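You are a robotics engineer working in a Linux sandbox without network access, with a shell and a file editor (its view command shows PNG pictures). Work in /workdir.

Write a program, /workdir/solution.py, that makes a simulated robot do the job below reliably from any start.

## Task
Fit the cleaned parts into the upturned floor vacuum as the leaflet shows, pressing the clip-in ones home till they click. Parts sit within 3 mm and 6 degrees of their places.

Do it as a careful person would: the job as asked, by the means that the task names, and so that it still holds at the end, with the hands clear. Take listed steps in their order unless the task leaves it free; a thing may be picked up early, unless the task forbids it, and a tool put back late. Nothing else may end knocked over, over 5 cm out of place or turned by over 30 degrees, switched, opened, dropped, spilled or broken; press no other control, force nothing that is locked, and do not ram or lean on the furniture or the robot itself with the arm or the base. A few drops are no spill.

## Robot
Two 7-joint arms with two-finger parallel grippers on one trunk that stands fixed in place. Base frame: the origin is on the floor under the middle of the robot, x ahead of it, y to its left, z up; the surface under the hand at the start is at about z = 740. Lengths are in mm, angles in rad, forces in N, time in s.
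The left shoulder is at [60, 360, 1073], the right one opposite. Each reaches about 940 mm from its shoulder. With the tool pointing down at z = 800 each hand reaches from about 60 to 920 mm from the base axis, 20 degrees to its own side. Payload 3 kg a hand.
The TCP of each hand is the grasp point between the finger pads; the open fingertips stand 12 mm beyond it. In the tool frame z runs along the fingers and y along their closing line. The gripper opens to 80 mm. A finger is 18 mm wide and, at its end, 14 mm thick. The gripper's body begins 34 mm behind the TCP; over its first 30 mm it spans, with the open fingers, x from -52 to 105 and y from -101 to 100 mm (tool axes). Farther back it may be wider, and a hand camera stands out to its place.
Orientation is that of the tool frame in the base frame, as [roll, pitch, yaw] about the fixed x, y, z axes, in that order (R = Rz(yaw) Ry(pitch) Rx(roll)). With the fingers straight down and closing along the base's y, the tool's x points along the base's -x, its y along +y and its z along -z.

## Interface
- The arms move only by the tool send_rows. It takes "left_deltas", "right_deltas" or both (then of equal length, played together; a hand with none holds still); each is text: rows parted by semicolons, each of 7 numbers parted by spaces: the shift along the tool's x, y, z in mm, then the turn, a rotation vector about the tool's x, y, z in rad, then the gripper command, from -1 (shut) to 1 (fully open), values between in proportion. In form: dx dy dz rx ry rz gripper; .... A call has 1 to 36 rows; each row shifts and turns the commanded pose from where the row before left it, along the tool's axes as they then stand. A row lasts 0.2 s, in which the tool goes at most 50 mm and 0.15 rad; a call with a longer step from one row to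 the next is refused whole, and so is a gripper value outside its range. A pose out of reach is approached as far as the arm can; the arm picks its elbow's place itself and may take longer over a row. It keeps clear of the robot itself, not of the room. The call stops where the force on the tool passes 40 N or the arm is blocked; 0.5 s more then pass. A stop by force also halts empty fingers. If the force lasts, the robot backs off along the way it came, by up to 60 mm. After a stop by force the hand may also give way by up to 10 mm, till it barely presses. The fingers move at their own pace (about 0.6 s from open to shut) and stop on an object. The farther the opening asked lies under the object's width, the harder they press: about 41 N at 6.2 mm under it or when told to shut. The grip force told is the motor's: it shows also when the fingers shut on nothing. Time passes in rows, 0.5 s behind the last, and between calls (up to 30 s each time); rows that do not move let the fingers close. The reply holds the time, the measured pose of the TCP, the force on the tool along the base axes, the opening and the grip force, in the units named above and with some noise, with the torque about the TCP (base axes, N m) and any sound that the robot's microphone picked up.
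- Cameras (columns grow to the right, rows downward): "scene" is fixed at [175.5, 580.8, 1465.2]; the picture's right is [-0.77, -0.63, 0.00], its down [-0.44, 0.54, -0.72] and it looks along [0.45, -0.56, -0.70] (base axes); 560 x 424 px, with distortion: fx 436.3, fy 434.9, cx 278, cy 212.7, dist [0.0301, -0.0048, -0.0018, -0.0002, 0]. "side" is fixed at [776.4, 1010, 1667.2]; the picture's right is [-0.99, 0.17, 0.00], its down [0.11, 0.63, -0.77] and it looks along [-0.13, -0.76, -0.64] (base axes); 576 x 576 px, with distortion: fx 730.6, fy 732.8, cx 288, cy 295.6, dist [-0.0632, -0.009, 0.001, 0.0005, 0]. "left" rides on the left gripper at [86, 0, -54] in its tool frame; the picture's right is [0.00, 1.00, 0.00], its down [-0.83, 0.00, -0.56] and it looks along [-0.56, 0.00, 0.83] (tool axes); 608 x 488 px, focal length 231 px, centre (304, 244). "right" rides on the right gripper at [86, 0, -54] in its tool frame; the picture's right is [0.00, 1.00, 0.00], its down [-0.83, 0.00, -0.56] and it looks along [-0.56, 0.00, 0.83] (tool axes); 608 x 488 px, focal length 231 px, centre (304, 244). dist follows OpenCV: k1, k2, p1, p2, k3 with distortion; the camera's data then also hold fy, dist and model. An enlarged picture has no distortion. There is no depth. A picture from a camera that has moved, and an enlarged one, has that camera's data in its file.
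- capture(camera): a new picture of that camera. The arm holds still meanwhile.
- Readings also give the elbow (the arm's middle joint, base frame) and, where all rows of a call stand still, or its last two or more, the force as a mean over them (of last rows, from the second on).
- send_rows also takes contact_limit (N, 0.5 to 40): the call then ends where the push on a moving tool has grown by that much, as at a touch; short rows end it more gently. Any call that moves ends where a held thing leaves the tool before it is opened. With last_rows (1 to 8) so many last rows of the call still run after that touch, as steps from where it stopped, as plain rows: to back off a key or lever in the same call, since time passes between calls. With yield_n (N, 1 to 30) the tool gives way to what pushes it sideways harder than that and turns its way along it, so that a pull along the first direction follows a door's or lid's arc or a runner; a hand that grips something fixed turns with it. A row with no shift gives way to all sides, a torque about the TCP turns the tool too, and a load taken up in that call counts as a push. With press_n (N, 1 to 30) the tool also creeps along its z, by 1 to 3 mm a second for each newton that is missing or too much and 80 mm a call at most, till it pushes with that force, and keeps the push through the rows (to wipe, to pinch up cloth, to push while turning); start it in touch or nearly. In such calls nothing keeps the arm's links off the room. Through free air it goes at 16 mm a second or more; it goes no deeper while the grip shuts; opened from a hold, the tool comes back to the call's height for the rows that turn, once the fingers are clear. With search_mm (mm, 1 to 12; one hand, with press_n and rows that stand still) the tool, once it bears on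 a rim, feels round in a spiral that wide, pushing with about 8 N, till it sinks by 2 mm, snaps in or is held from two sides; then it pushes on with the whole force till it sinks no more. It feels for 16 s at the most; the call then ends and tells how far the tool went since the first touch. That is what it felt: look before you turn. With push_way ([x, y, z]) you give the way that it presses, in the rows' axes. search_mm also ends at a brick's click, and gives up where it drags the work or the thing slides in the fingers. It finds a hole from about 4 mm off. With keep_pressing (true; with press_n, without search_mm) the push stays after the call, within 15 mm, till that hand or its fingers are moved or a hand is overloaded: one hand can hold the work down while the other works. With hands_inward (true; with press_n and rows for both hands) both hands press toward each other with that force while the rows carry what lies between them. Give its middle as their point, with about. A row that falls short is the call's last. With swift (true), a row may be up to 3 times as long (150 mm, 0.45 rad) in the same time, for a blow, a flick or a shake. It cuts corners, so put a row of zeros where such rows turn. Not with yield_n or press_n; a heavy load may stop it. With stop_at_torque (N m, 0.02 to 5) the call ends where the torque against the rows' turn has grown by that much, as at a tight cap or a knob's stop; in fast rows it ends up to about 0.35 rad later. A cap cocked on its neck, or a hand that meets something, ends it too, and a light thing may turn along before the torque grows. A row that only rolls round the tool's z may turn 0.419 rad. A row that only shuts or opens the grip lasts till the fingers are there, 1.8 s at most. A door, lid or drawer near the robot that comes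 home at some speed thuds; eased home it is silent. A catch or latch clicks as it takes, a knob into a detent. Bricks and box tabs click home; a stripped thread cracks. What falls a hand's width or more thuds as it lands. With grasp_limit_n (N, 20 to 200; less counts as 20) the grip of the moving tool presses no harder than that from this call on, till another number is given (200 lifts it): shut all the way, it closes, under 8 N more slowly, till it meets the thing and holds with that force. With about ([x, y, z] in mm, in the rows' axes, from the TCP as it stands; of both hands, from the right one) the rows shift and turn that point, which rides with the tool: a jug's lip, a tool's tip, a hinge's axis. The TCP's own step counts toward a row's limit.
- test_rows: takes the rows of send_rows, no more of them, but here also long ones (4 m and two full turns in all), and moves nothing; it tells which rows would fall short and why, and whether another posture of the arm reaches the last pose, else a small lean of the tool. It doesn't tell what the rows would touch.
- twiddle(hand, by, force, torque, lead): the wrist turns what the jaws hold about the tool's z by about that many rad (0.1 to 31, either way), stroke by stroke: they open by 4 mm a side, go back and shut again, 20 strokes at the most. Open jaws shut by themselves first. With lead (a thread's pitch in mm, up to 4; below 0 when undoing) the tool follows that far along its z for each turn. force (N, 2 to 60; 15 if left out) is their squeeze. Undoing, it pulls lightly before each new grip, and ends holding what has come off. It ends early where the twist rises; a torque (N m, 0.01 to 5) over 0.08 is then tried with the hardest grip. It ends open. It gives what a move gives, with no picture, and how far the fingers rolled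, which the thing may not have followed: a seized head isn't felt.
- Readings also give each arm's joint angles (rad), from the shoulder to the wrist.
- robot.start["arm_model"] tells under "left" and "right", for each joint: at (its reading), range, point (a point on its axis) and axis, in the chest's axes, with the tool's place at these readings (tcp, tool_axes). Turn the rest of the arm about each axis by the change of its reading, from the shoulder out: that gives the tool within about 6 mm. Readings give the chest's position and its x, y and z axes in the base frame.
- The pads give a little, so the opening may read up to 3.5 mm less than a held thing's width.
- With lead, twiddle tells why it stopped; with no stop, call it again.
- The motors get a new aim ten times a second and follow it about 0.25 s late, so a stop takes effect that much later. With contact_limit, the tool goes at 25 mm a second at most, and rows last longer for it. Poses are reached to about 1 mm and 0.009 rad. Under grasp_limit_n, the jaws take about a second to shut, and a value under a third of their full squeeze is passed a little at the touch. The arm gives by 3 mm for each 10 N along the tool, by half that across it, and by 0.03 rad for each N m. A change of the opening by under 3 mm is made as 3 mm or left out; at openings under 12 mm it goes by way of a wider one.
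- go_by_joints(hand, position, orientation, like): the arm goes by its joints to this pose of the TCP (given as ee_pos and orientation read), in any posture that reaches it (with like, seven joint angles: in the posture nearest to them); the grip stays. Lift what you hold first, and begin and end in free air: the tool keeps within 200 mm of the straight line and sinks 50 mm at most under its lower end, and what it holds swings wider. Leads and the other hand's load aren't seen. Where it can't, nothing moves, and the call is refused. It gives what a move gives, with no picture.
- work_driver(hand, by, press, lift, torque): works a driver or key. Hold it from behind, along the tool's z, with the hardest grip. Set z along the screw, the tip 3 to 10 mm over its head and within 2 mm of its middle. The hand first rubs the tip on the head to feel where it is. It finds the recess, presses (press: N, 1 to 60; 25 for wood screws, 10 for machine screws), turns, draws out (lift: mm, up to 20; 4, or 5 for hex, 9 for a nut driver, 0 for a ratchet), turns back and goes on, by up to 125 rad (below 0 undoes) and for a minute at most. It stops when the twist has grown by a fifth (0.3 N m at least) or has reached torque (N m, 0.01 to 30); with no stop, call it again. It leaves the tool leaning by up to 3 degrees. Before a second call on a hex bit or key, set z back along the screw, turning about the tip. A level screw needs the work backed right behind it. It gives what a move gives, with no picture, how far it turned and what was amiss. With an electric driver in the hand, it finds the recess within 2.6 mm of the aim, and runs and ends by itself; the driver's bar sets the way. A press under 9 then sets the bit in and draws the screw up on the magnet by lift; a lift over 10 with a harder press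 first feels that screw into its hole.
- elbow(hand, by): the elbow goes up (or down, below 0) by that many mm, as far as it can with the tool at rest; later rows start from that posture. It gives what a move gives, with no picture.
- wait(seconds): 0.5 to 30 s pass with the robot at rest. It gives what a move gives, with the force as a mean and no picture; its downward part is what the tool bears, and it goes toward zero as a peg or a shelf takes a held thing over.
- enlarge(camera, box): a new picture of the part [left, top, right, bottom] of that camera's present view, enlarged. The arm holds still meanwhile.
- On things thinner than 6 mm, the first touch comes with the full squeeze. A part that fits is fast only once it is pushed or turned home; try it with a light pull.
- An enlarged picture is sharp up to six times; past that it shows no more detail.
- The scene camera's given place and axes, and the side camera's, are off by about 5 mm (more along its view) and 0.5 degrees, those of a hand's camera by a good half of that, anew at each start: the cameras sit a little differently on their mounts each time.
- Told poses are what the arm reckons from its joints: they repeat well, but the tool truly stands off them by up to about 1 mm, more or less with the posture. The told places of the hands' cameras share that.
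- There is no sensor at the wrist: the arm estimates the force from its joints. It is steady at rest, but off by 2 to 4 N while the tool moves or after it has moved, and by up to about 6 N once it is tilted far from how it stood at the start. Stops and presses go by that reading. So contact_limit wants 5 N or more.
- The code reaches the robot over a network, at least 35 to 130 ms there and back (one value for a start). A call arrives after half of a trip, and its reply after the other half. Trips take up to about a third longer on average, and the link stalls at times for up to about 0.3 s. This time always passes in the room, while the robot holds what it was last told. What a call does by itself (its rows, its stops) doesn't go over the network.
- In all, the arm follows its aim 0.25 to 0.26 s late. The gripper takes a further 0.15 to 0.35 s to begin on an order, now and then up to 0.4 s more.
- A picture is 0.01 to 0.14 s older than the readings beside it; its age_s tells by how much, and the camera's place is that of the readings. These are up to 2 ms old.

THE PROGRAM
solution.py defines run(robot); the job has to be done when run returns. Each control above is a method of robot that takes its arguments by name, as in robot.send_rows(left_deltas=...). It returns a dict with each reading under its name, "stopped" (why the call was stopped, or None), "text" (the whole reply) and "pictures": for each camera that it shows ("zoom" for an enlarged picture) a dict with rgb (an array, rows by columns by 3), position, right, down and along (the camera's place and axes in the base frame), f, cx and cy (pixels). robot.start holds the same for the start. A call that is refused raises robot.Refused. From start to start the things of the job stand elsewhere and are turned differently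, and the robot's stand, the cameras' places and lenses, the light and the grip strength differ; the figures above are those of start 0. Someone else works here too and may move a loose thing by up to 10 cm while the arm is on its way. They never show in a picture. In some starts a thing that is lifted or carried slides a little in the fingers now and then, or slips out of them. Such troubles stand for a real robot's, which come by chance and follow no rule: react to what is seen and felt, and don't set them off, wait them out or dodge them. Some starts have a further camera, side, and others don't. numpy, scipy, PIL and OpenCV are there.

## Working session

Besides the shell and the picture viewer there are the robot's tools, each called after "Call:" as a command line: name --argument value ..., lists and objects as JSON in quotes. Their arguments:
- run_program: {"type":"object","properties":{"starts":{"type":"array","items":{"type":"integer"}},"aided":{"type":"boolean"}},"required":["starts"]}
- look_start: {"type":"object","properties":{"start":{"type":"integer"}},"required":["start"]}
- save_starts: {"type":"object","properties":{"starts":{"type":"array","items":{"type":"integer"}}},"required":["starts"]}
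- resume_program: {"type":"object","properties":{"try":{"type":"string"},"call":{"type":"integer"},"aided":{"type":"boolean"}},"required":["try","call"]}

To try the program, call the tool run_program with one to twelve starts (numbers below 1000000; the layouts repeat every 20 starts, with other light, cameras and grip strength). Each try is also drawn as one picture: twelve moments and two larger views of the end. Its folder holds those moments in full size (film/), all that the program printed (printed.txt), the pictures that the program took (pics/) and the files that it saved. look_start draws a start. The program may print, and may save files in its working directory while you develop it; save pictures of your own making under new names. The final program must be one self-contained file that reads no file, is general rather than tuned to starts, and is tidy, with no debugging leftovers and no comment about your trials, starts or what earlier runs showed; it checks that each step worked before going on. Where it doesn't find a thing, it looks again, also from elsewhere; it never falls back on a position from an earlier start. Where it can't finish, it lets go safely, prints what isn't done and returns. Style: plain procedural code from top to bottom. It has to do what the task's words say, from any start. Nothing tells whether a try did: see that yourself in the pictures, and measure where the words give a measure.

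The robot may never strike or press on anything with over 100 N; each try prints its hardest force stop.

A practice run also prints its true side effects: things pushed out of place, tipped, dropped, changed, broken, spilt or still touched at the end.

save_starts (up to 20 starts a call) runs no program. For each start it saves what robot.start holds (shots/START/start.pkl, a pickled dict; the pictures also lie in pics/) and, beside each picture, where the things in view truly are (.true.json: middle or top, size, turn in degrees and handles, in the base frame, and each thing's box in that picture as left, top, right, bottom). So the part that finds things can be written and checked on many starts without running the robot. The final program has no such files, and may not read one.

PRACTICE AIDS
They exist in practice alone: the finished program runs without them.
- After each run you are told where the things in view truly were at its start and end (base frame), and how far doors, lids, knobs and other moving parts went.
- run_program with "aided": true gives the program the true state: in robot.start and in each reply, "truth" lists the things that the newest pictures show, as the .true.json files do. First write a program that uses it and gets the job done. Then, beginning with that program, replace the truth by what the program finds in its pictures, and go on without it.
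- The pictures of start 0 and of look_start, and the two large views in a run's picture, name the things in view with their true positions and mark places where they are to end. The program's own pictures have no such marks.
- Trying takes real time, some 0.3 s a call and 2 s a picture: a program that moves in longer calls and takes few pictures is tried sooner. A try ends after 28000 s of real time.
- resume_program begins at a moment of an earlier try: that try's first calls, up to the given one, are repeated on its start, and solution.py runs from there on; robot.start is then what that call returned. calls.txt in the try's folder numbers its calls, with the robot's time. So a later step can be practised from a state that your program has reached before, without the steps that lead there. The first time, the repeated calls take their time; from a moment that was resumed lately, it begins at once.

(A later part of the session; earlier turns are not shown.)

View /workdir/tmp/a.png

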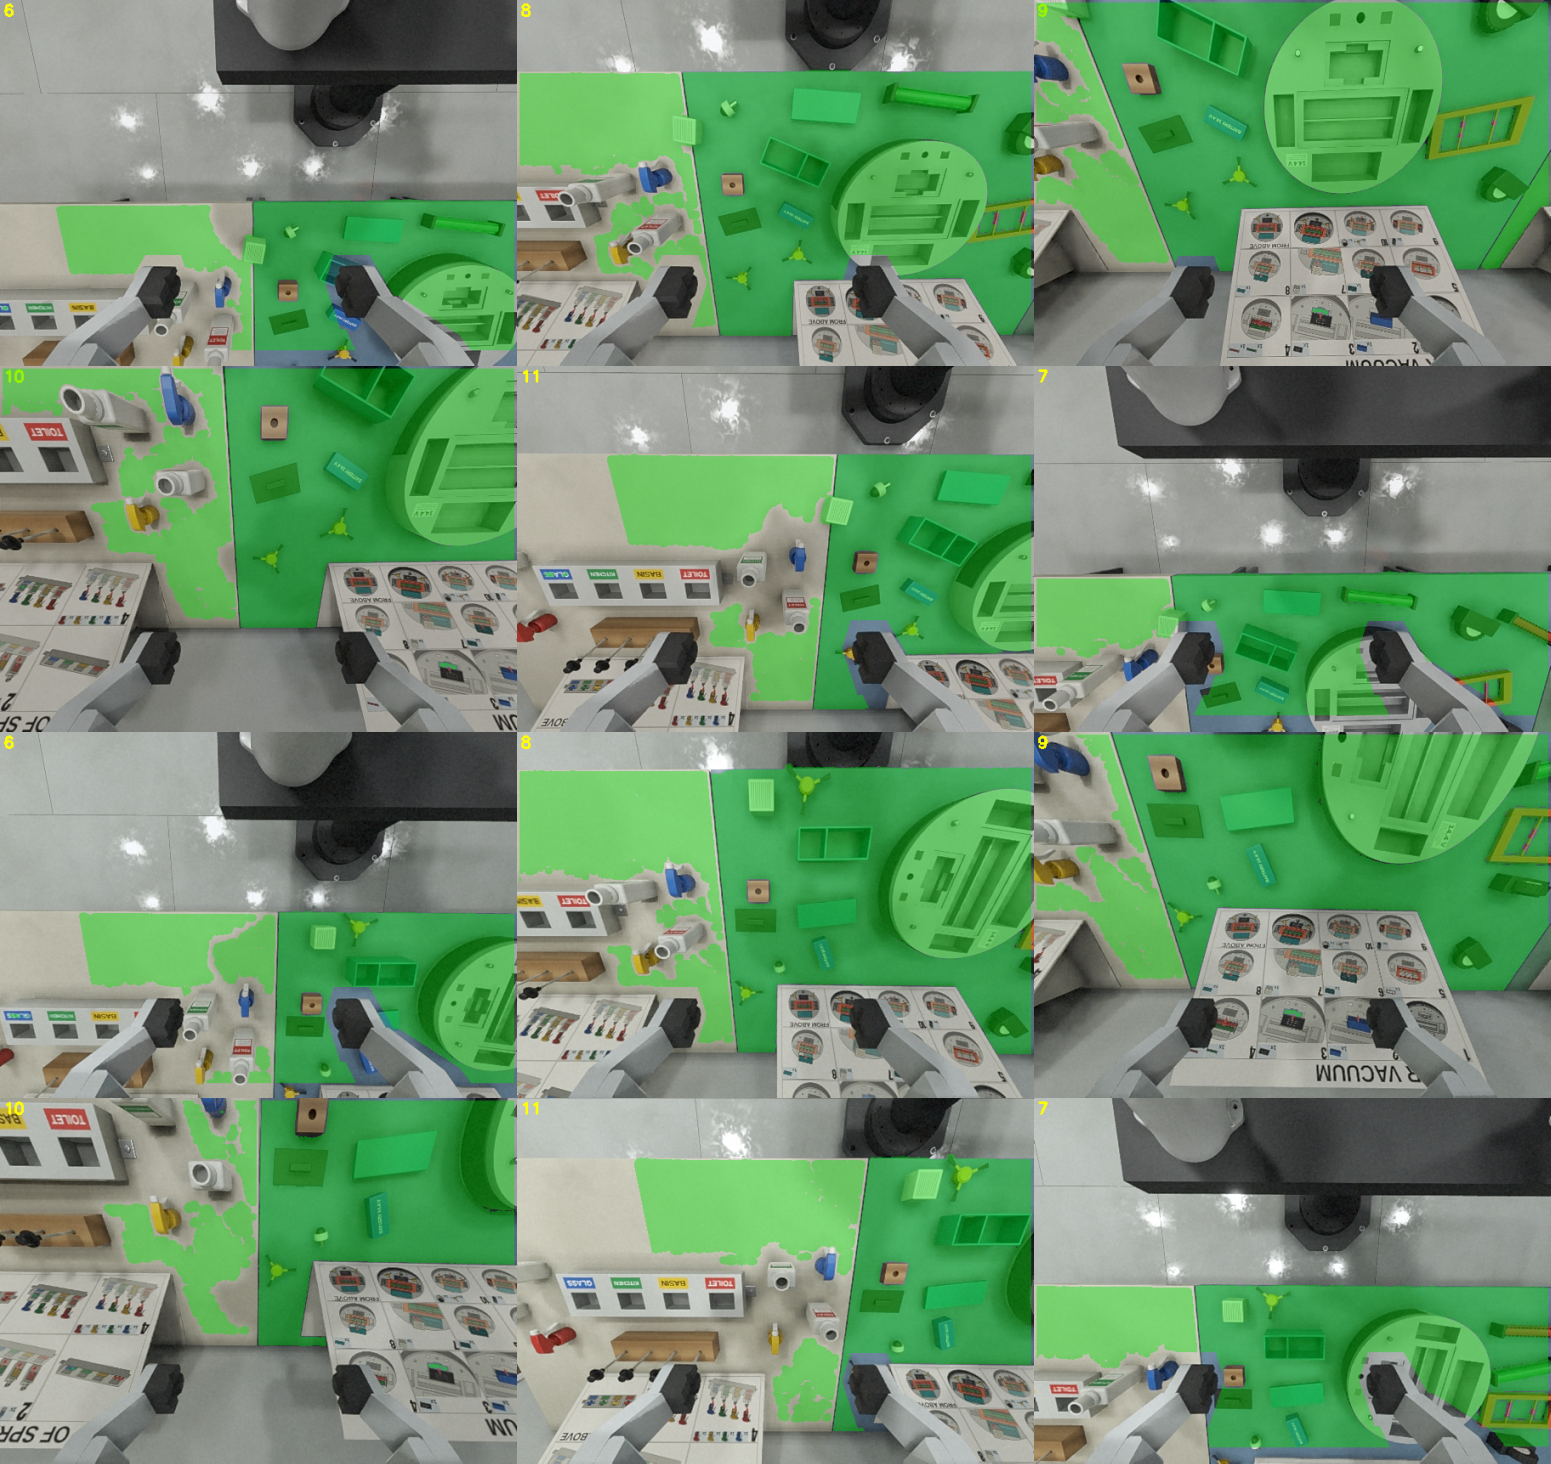

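```bash
cd /workdir && ls -la src dev tmp runs | head -120 && wc -l src/*.py
```

```text
dev:
total 80
drwxr-xr-x 2 agent agent 4096 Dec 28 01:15 .
drwxr-xr-x 9 agent agent 4096 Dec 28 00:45 ..
-rw-r--r-- 1 agent agent 2021 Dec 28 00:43 base.py
-rw-r--r-- 1 agent agent  441 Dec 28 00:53 build.py
-rw-r--r-- 1 agent agent 1963 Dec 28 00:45 colstat.py
-rw-r--r-- 1 agent agent 3522 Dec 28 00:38 fit0.py
-rw-r--r-- 1 agent agent 1311 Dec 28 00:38 fit_ch.py
-rw-r--r-- 1 agent agent 5417 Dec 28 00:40 fit_parts.py
-rw-r--r-- 1 agent agent 2880 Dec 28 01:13 hooks.py
-rw-r--r-- 1 agent agent  572 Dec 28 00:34 mont.py
-rw-r--r-- 1 agent agent  513 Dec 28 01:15 rec_survey.py
-rw-r--r-- 1 agent agent 1194 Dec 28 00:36 rect.py
-rw-r--r-- 1 agent agent 1543 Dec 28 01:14 rv.py
-rw-r--r-- 1 agent agent 1223 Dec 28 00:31 s1.py
-rw-r--r-- 1 agent agent  790 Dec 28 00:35 s2.py
-rw-r--r-- 1 agent agent  982 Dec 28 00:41 s3.py
-rw-r--r-- 1 agent agent 1427 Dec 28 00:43 s4.py
-rw-r--r-- 1 agent agent  895 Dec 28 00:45 tp.py
-rw-r--r-- 1 agent agent  693 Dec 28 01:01 truth_survey.py

runs:
total 88
drwxr-xr-x 22 agent agent 4096 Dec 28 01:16 .
drwxr-xr-x  9 agent agent 4096 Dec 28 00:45 ..
drwxr-xr-x  3 agent agent 4096 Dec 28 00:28 002_start3
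drwxr-xr-x  4 agent agent 4096 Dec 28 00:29 003_start0
drwxr-xr-x  4 agent agent 4096 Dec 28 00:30 004_start0
drwxr-xr-x  4 agent agent 4096 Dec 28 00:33 005_start0
drwxr-xr-x  4 agent agent 4096 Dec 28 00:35 006_start0
drwxr-xr-x  4 agent agent 4096 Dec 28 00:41 007_start0
drwxr-xr-x  4 agent agent 4096 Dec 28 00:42 008_start1
drwxr-xr-x  4 agent agent 4096 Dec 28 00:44 009_start18
drwxr-xr-x  4 agent agent 4096 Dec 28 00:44 009_start2
drwxr-xr-x  4 agent agent 4096 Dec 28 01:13 010_start0
drwxr-xr-x  4 agent agent 4096 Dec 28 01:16 011_start20
drwxr-xr-x  4 agent agent 4096 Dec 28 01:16 011_start22
drwxr-xr-x  4 agent agent 4096 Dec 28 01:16 011_start26
drwxr-xr-x  4 agent agent 4096 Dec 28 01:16 011_start30
drwxr-xr-x  4 agent agent 4096 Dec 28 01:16 011_start31
drwxr-xr-x  4 agent agent 4096 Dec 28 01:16 011_start33
drwxr-xr-x  4 agent agent 4096 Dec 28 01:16 011_start36
drwxr-xr-x  4 agent agent 4096 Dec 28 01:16 011_start37
drwxr-xr-x  4 agent agent 4096 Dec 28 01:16 011_start38
drwxr-xr-x  4 agent agent 4096 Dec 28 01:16 011_start39

src:
total 76
drwxr-xr-x 2 agent agent  4096 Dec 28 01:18 .
drwxr-xr-x 9 agent agent  4096 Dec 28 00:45 ..
-rw-r--r-- 1 agent agent  4849 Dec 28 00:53 a_head.py
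-rw-r--r-- 1 agent agent 11779 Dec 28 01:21 b_vision.py
-rw-r--r-- 1 agent agent 13897 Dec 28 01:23 c_find.py
-rw-r--r-- 1 agent agent  5237 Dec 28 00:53 d_move.py
-rw-r--r-- 1 agent agent 10304 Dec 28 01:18 e_plan.py
-rw-r--r-- 1 agent agent  8521 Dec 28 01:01 f_job.py

tmp:
total 19068
drwxr-xr-x 2 agent agent    4096 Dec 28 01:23 .
drwxr-xr-x 9 agent agent    4096 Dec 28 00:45 ..
-rw-r--r-- 1 agent agent 3289046 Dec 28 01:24 a.png
-rw-r--r-- 1 agent agent  416208 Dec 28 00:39 b.png
-rw-r--r-- 1 agent agent 2729529 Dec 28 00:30 l0.png
-rw-r--r-- 1 agent agent 2696708 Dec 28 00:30 l1.png
-rw-r--r-- 1 agent agent 2670077 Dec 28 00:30 l2.png
-rw-r--r-- 1 agent agent 2310617 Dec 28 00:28 m0.png
-rw-r--r-- 1 agent agent 2369753 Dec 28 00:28 m12.png
-rw-r--r-- 1 agent agent  800357 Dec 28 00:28 m18.png
-rw-r--r-- 1 agent agent 2189959 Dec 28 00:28 m6.png
-rw-r--r-- 1 agent agent    1733 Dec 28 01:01 t1.py
-rw-r--r-- 1 agent agent     631 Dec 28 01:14 t2.py
-rw-r--r-- 1 agent agent     130 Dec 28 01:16 t3.py
-rw-r--r-- 1 agent agent    1730 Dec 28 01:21 t4.py
-rw-r--r-- 1 agent agent     716 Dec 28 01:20 t5.py
-rw-r--r-- 1 agent agent     792 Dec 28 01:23 t6.py
-rw-r--r-- 1 agent agent     708 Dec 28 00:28 truth.py
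  118 src/a_head.py
  236 src/b_vision.py
  261 src/c_find.py
  126 src/d_move.py
  199 src/e_plan.py
  195 src/f_job.py
 1135 total
```

```bash
cd /workdir && cat src/a_head.py src/b_vision.py
```

```text
"""Fits the loose parts into the upturned floor vacuum in the order of its leaflet.

Lengths are in mm and angles in degrees. Poses are 4 x 4 matrices. A part's own frame has its
origin under its middle and lies parallel to the chassis' frame once the part is fitted.
"""
import cv2
import numpy as np
from scipy.ndimage import gaussian_filter1d
from scipy.spatial.transform import Rotation


# ---------------------------------------------------------------- poses and shapes

def shift(x=0.0, y=0.0, z=0.0):
    pose = np.eye(4)
    pose[:3, 3] = x, y, z
    return pose


def turn(axis, degrees):
    i, j = {"x": (1, 2), "y": (2, 0), "z": (0, 1)}[axis]
    pose = np.eye(4)
    pose[i, i] = pose[j, j] = np.cos(np.radians(degrees))
    pose[j, i] = np.sin(np.radians(degrees))
    pose[i, j] = -pose[j, i]
    return pose


def nudge(step):
    """The pose for a shift (mm) and a rotation vector (degrees)."""
    pose = shift(*step[:3])
    pose[:3, :3] = Rotation.from_rotvec(np.radians(step[3:])).as_matrix()
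    return pose


def apply(pose, points):
    return np.asarray(points, float) @ pose[:3, :3].T + pose[:3, 3]


def inverse(pose):
    return np.linalg.inv(pose)


def angle_between(a, b):
    return np.degrees(np.arccos(np.clip((np.trace(a[:3, :3].T @ b[:3, :3]) - 1) / 2, -1, 1)))


def block(x, y, length, width, bottom, top, rounding=0.0):
    """The corners of a box with rounded edges."""
    octant = [[1, 0, 0], [0, 1, 0], [0, 0, 1], [.71, .71, 0], [.71, 0, .71], [0, .71, .71], [.58, .58, .58]]
    half = np.array([length, width, top - bottom]) / 2
    corner = half - rounding + rounding * np.array(octant if rounding else octant[:1])
    signs = [(a, b, c) for a in (-1, 1) for b in (-1, 1) for c in (-1, 1)]
    return np.vstack([corner * s for s in signs]) + [x, y, (bottom + top) / 2]


def lathe(*profile, sides=36):
    """The corners of a body of revolution about z, from (radius, z) pairs."""
    around = np.linspace(0, 2 * np.pi, sides, endpoint=False)
    return np.vstack([np.c_[r * np.cos(around), r * np.sin(around), np.full(sides, z)] for r, z in profile])


def axle(radius, length, height):
    return apply(shift(z=height) @ turn("y", 90), lathe((radius, -length / 2), (radius, length / 2)))


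def roller_shape(colour):
    return [("black", block(x, 0, 7, 28, 0, 28, 2)) for x in (-69.5, 69.5)] + [(colour, axle(10.5, 132, 14))]


def brush_shape():
    tuft = np.array([(r, s * w, z) for r, w in ((22, 1.6), (40, 4)) for s in (-1, 1) for z in (10.5, 12)])
    pieces = [("yellow", lathe((12, 0), (12, 13.5), (9, 16)))]
    for arm in (turn("z", a) for a in (0, 120, 240)):
        pieces += [("yellow", apply(arm, block(16.5, 0, 11, 4, 9.5, 12.5))), ("black", apply(arm, tuft))]
    return pieces


SHAPES = {
    "battery": [("blue", block(0, 0, 72, 30, 0, 20.6, 2))],
    "cover": [("black", block(0, 0, 86, 50, 0, 3, 1)), ("black", block(0, 0, 36, 12, 2, 14, 2))],
    "rubber roller": roller_shape("green"),
    "bristle roller": roller_shape("red"),
    "guard": [("orange", block(0, y, 166, 10, 0, 12, 1.5)) for y in (-36, 36)]
    + [("orange", block(x, 0, 18, 66, 4.5, 12, 1.5)) for x in (-74, 74)]
    + [("orange", block(x, 0, 2.2, 66, 9, 11.2, 0.6)) for x in (-28, 28)],
    "cup": [("teal", block(0, 0, 118, 50, 0, 44, 0.8))],
    "filter": [("white", block(0, 0, 39, 42, 0, 35, 2))],
    "lid": [("teal", block(0, 0, 118, 50, 4, 13, 2)), ("teal", block(0, 0, 111, 43, 0, 5))],
    "wheel": [("black", block(0, 0, 30, 76, 0, 34, 2)), ("black", axle(28.6, 15, 32)),
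              ("white", axle(17, 17, 32))],
    "brush": brush_shape(),
    "caster": [("white", lathe((11, 13), (12, 14), (12, 25), (11, 26))), ("steel", lathe((4, 0), (5, 1), (5, 13))),
               ("black", lathe((8.9, 26), (7.8, 30.3), (4.5, 33.7), (0.1, 34.9)))],
}

CHASSIS_RADIUS, DECK_HEIGHT = 135, 58
POCKETS = [(-104, 8, 31.4, 77.4, 0), (104, 8, 31.4, 77.4, 0), (0, 85, 119.8, 51.8, 0), (0, 8, 167.7, 83.7, 0),
           (0, 8, 148, 62, -3), (0, -64, 87.7, 51.7, 0), (0, -64, 73.8, 31.9, -3)]

# The leaflet's order: the part, where it sits in the chassis or the cup, and how many turns of it look alike.
STEPS = [("battery", "chassis", (0, -64, -24.5), 2),
         ("cover", "chassis", (0, -64, -3), 2),
         ("rubber roller", "chassis", (0, 24.25, -27), 2),
         ("bristle roller", "chassis", (0, -8.25, -27), 2),
         ("guard", "chassis", (0, 8, -3), 2),
         ("cup", "chassis", (0, 85, -35.5), 1),
         ("filter", "cup", (35.8, 0, 2.4), 2),
         ("lid", "cup", (0, 0, 40), 2),
         ("wheel", "chassis", (-104, 8, -34), 2),
         ("wheel", "chassis", (104, 8, -34), 2),
         ("caster", "chassis", (0, -113, -13), 24),
         ("brush", "chassis", (-82, -78, 0), 3),
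         ("brush", "chassis", (82, -78, 0), 3)]

HANDS = ("left", "right")
DOWN = turn("y", 180)
S = {}


# ---------------------------------------------------------------- pictures

HUES = {"blue": (138, 20, 0.5), "teal": (179, 16, 0.25), "green": (214, 17, 0.5), "yellow": (279, 22, 0.5),
        "orange": (326, 18, 0.45), "red": (357, 15, 0.45)}
MAT_CHROMA = np.array([-0.24, 0.20])


def ramp(value, low, high):
    return np.clip((value - low) / (high - low), 0, 1)


def log_colour(rgb):
    """Chroma (log red/green, log blue/green) and log brightness."""
    log = np.log(cv2.GaussianBlur(rgb, (0, 0), 0.8) + 4)
    return log[..., [0, 2]] - log[..., 1:2], log.mean(axis=2)


def colour_maps(chroma, light):
    """How surely each pixel has each colour; light is the log brightness over the mat's."""
    strength = np.linalg.norm(chroma, axis=2)
    hue = np.degrees(np.arctan2(chroma[..., 1], chroma[..., 0]))
    maps = {name: ramp(strength, least - 0.1, least + 0.1) * ramp(abs((hue - mid + 180) % 360 - 180), span + 5, span - 5)
            for name, (mid, span, least) in HUES.items()}
    plain = ramp(strength, 0.22, 0.12)
    maps["black"] = np.maximum(plain * ramp(light, 0.05, -0.3), ramp(strength, 0.5, 0.3) * ramp(light, -1.2, -1.7))
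    maps["white"] = plain * ramp(light, -0.5, 0.1)
    maps["steel"] = plain
    maps["mat"] = ramp(np.linalg.norm(chroma - MAT_CHROMA, axis=2), 0.18, 0.1)
    return {name: image.astype(np.float32) for name, image in maps.items()}


def make_view(picture, hand, tool, gap):
    """A picture with its colours sorted out; the mat in it sets the white balance and the brightness."""
    rgb = picture["rgb"].astype(np.float32)
    chroma, light = log_colour(rgb)
    cast, level = S["balance"].get(hand, (np.zeros(2), 4.45))
    mat = np.linalg.norm(chroma - cast - MAT_CHROMA, axis=2) < 0.12
    if mat.mean() > 0.08:
        if hand not in S["balance"]:
            cast = np.median(chroma[mat], axis=0) - MAT_CHROMA
        level = np.percentile(light[mat], 60)
        S["balance"][hand] = cast, level
    told = shift(*picture["position"])
    told[:3, :3] = Rotation.from_matrix(np.c_[picture["right"], picture["down"], picture["along"]]).as_matrix()
    view = {"rgb": rgb, "chroma": chroma - cast, "light": light - level, "colours": colour_maps(chroma - cast, light - level),
            "hand": hand, "tool": tool, "told": told, "f": picture["f"], "centre": np.array([picture["cx"], picture["cy"]]) - 0.5}
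    view["open"] = cv2.erode(1 - silhouette(view, hand_pieces(tool, gap)), np.ones((7, 7)), borderValue=0)
    return view


def camera_of(view):
    return view["told"] @ S["mount"][view["hand"]]


def project(view, points, camera=None):
    seen = apply(inverse(camera_of(view) if camera is None else camera), points)
    return seen[..., :2] / np.maximum(seen[..., 2:], 5) * view["f"] + view["centre"]


def pixels_per_mm(view, point):
    return view["f"] / max(apply(inverse(camera_of(view)), point)[2], 20)


def sample(image, pixels, outside=0):
    pixels = pixels.astype(np.float32)
    return cv2.remap(image, pixels[..., 0], pixels[..., 1], cv2.INTER_LINEAR, borderValue=outside)


def fill(image, pixels, value):
    hull = cv2.convexHull(np.round(np.clip(pixels, -5000, 5000) * 8).astype(np.int32))
    cv2.fillConvexPoly(image, hull, value, shift=3)


def silhouette(view, pieces):
    mask = np.zeros(view["rgb"].shape[:2], np.uint8)
    for piece in pieces:
        fill(mask, project(view, piece), 1)
    return mask


def hand_pieces(tool, gap):
    pieces = [block(0, 0, 46, 210, -100, -33)]
    for side in (-1, 1):
        pieces += [block(0, side * (gap / 2 + 7), 20, 15, -11, 12),
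                   np.vstack([block(0, side * (gap / 2 + 9), 21, 14, -11, -10),
                              block(0, side * (gap / 2 + 17), 24, 21, -38, -25)])]
    return [apply(tool, piece) for piece in pieces]


def open_pixels(view, hiding=()):
    """1 where neither the hand itself nor one of the given convex pieces covers the picture."""
    return view["open"] & cv2.erode(1 - silhouette(view, hiding), np.ones((5, 5))) if len(hiding) else view["open"]


def pieces_at(kind, pose):
    return [apply(pose, corners) for _, corners in SHAPES[kind]]


# ---------------------------------------------------------------- fitting outlines to edges

def part_outline(view, kind, pose):
    """Points on a part's silhouette (in its own frame), their outward normals in the picture and their colours."""
    shape = SHAPES[kind]
    drawn = [project(view, corners).astype(np.float32) for corners in pieces_at(kind, pose)]
    spacing = max(3.0, 1.2 * pixels_per_mm(view, pose[:3, 3]))
    points, normals, colours = [], [], []
    for index, ((colour, corners), pixels) in enumerate(zip(shape, drawn)):
        a = cv2.convexHull(pixels, returnPoints=False)[:, 0]
        b = np.roll(a, -1)
        lengths = np.linalg.norm(pixels[b] - pixels[a], axis=1) + 1e-6
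        ends = np.cumsum(lengths)
        run = np.arange(spacing / 2, ends[-1], max(spacing, ends[-1] / 400))
        i = np.searchsorted(ends, run)
        rest = ((ends[i] - run) / lengths[i])[:, None]
        way = (pixels[b[i]] - pixels[a[i]]) / lengths[i, None]
        normal = np.c_[way[:, 1], -way[:, 0]]
        normal *= np.sign(np.sum((pixels[a[i]] - pixels.mean(axis=0)) * normal, axis=1))[:, None]
        spot = corners[a[i]] * rest + corners[b[i]] * (1 - rest)
        free = np.ones(view["rgb"].shape[:2], np.uint8)
        for other in drawn[:index] + drawn[index + 1:]:
            fill(free, other, 0)
        at = project(view, apply(pose, spot))
        keep = sample(free, np.stack([at, at + 3 * normal])).min(axis=0) > 0 if len(at) else []
        points += list(spot[keep])
        normals += list(normal[keep])
        colours += [colour] * int(np.sum(keep))
    return np.reshape(points, (-1, 3)), np.reshape(normals, (-1, 2)), np.array(colours)


def chassis_edges():
    """Points on the deck's rim and on its pockets' edges, with the way off the deck at each."""
    around = np.radians(np.arange(0, 360, 2.5))
    radial = np.c_[np.cos(around), np.sin(around), 0 * around]
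    points, ways = [radial * CHASSIS_RADIUS, radial[::9] * 5.6 + [0, -113, 0]], [radial, -radial[::9]]
    for x, y, length, width, z in POCKETS:
        for side in (-1, 1):
            for across, reach, span in (([1, 0, 0], length, width), ([0, 1, 0], width, length)):
                along = np.outer(np.arange(3 - span / 2, span / 2 - 2, 4), [across[1], across[0], 0])
                points.append([x, y, z] + side * reach / 2 * np.array(across) + along)
                ways.append(np.tile(-side * np.array(across), (len(along), 1)))
    points, ways = np.vstack(points), np.vstack(ways)
    notch = (abs(points[:, 0]) < 17) & (abs(abs(points[:, 1] + 64) - 16) < 1)
    return points[~notch], ways[~notch]


def chassis_outline(view, pose):
    points, ways = chassis_edges()
    at = project(view, apply(pose, points))
    along = project(view, apply(pose, points + 0.1 * np.cross(ways, [0, 0, 1]))) - at
    normals = np.c_[along[:, 1], -along[:, 0]] / (np.linalg.norm(along, axis=1)[:, None] + 1e-9)
    normals *= np.sign(np.sum((project(view, apply(pose, points + 0.1 * ways)) - at) * normals, axis=1))[:, None]
    return points, normals, np.full(len(points), "deck")


def find_edges(view, pixels, normals, colours, reach, band):
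    """Along each normal, the offset (px) of the edge where the point's colour ends, and how clear it is."""
    steps = np.arange(-reach - band - 2, reach + band + 2.1, 0.5)
    line = pixels[:, None] + steps[:, None] * normals[:, None]
    sideways = np.c_[-normals[:, 1], normals[:, 0]][:, None]
    profile = sum(sample(view["rgb"], line + k * sideways) for k in (-1.5, 0, 1.5)) / 3
    slope = 2 * gaussian_filter1d(profile, 1.6, axis=1, order=1) / np.sqrt(profile.mean(axis=2, keepdims=True) + 20)
    if colours[0] == "deck":
        steep, fits = -slope.mean(axis=2), 1.0
    else:
        member = np.zeros(line.shape[:2], np.float32)
        for colour in set(colours):
            member[colours == colour] = sample(view["colours"][colour], line[colours == colour])
        member = gaussian_filter1d(member, band, axis=1)
        fits = 0.15 + np.clip(np.roll(member, int(2 * band), axis=1) - np.roll(member, -int(2 * band), axis=1), 0, 1)
        steep = np.linalg.norm(slope, axis=2) / np.sqrt(3)
    peak = (steep >= np.roll(steep, 1, axis=1)) & (steep > np.roll(steep, -1, axis=1)) & (abs(steps) <= reach)
    clear = peak * np.clip(steep, 0, None) / (abs(steep) + 0.6) * fits
    rows = np.arange(len(pixels))
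    best = np.clip(np.argmax(clear * np.exp(-(steps / reach) ** 2), axis=1), 1, len(steps) - 2)
    before, top, after = (steep[rows, best + k] for k in (-1, 0, 1))
    between = np.clip((before - after) / np.minimum(before - 2 * top + after, -1e-6), -1, 1) / 4
    return steps[best] + between, clear[rows, best]


def fit_outline(views, kind, place, slack, reaches, hiding=()):
    """Finds the numbers q for which a thing's outline best lies on the edges in the views.

    place(q, view) gives the thing's pose and the camera's; slack says how far each number may stray from 0.
    Returns q and the share of the visible outline that has found an edge."""
    slack = np.array(slack, float)
    q, support = np.zeros(len(slack)), 0.0
    masks = [open_pixels(view, hiding) for view in views]
    for reach in reaches:
        marks = []
        for view, mask in zip(views, masks):
            pose, camera = place(q, view)
            points, normals, colours = chassis_outline(view, pose) if kind == "chassis" else part_outline(view, kind, pose)
            if len(points) < 12:
                continue
            pixels = project(view, apply(pose, points), camera)
            seen = sample(mask, pixels[None])[0] > 0
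            if seen.sum() < 12:
                continue
            scale = pixels_per_mm(view, apply(pose, points[seen]).mean(axis=0))
            offsets, clear = find_edges(view, pixels[seen], normals[seen], colours[seen],
                                        max(2.0, reach * scale), max(1.5, 0.6 * scale))
            marks.append((view, points[seen], normals[seen], pixels[seen] + offsets[:, None] * normals[seen], scale, clear))
        if not marks:
            return q, 0.0

        def misses(numbers):
            rows = []
            for view, points, normals, edge, scale, _ in marks:
                pose, camera = place(numbers, view)
                rows.append(np.sum((project(view, apply(pose, points), camera) - edge) * normals, axis=1) / scale)
            return np.concatenate(rows)

        clear = np.concatenate([mark[5] for mark in marks])
        grain = np.concatenate([np.full(len(mark[5]), 1 / mark[4]) for mark in marks])
        spread = np.maximum(reach / 4, 0.35 * grain)
        for _ in range(4):
            miss = misses(q)
            jacobian = np.stack([(misses(q + 0.01 * unit) - miss) / 0.01 for unit in np.eye(len(q))], axis=1)
            weight = clear / (1 + (miss / spread) ** 2) / (spread + 0.3) ** 2 / 4
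            normal = jacobian.T @ (weight[:, None] * jacobian) + np.diag(slack ** -2)
            q = q - np.linalg.solve(normal, jacobian.T @ (weight * miss) + q / slack ** 2)
        support = float(np.mean((abs(misses(q)) < 0.5 + 0.6 * grain) & (clear > 0.15)))
    return q, support


def fit_pose(views, kind, pose, slack, reaches, hiding=()):
    """Refines a pose; slack is for shifts along and turns about the base's axes through the thing's middle."""
    middle = pose[:3, 3] if kind == "chassis" else np.vstack(pieces_at(kind, pose)).mean(axis=0)

    def moved(q):
        return shift(*middle) @ nudge(q) @ shift(*-middle) @ pose

    q, support = fit_outline(views, kind, lambda q, view: (moved(q), camera_of(view)), slack, reaches, hiding)
    return moved(q), support
```

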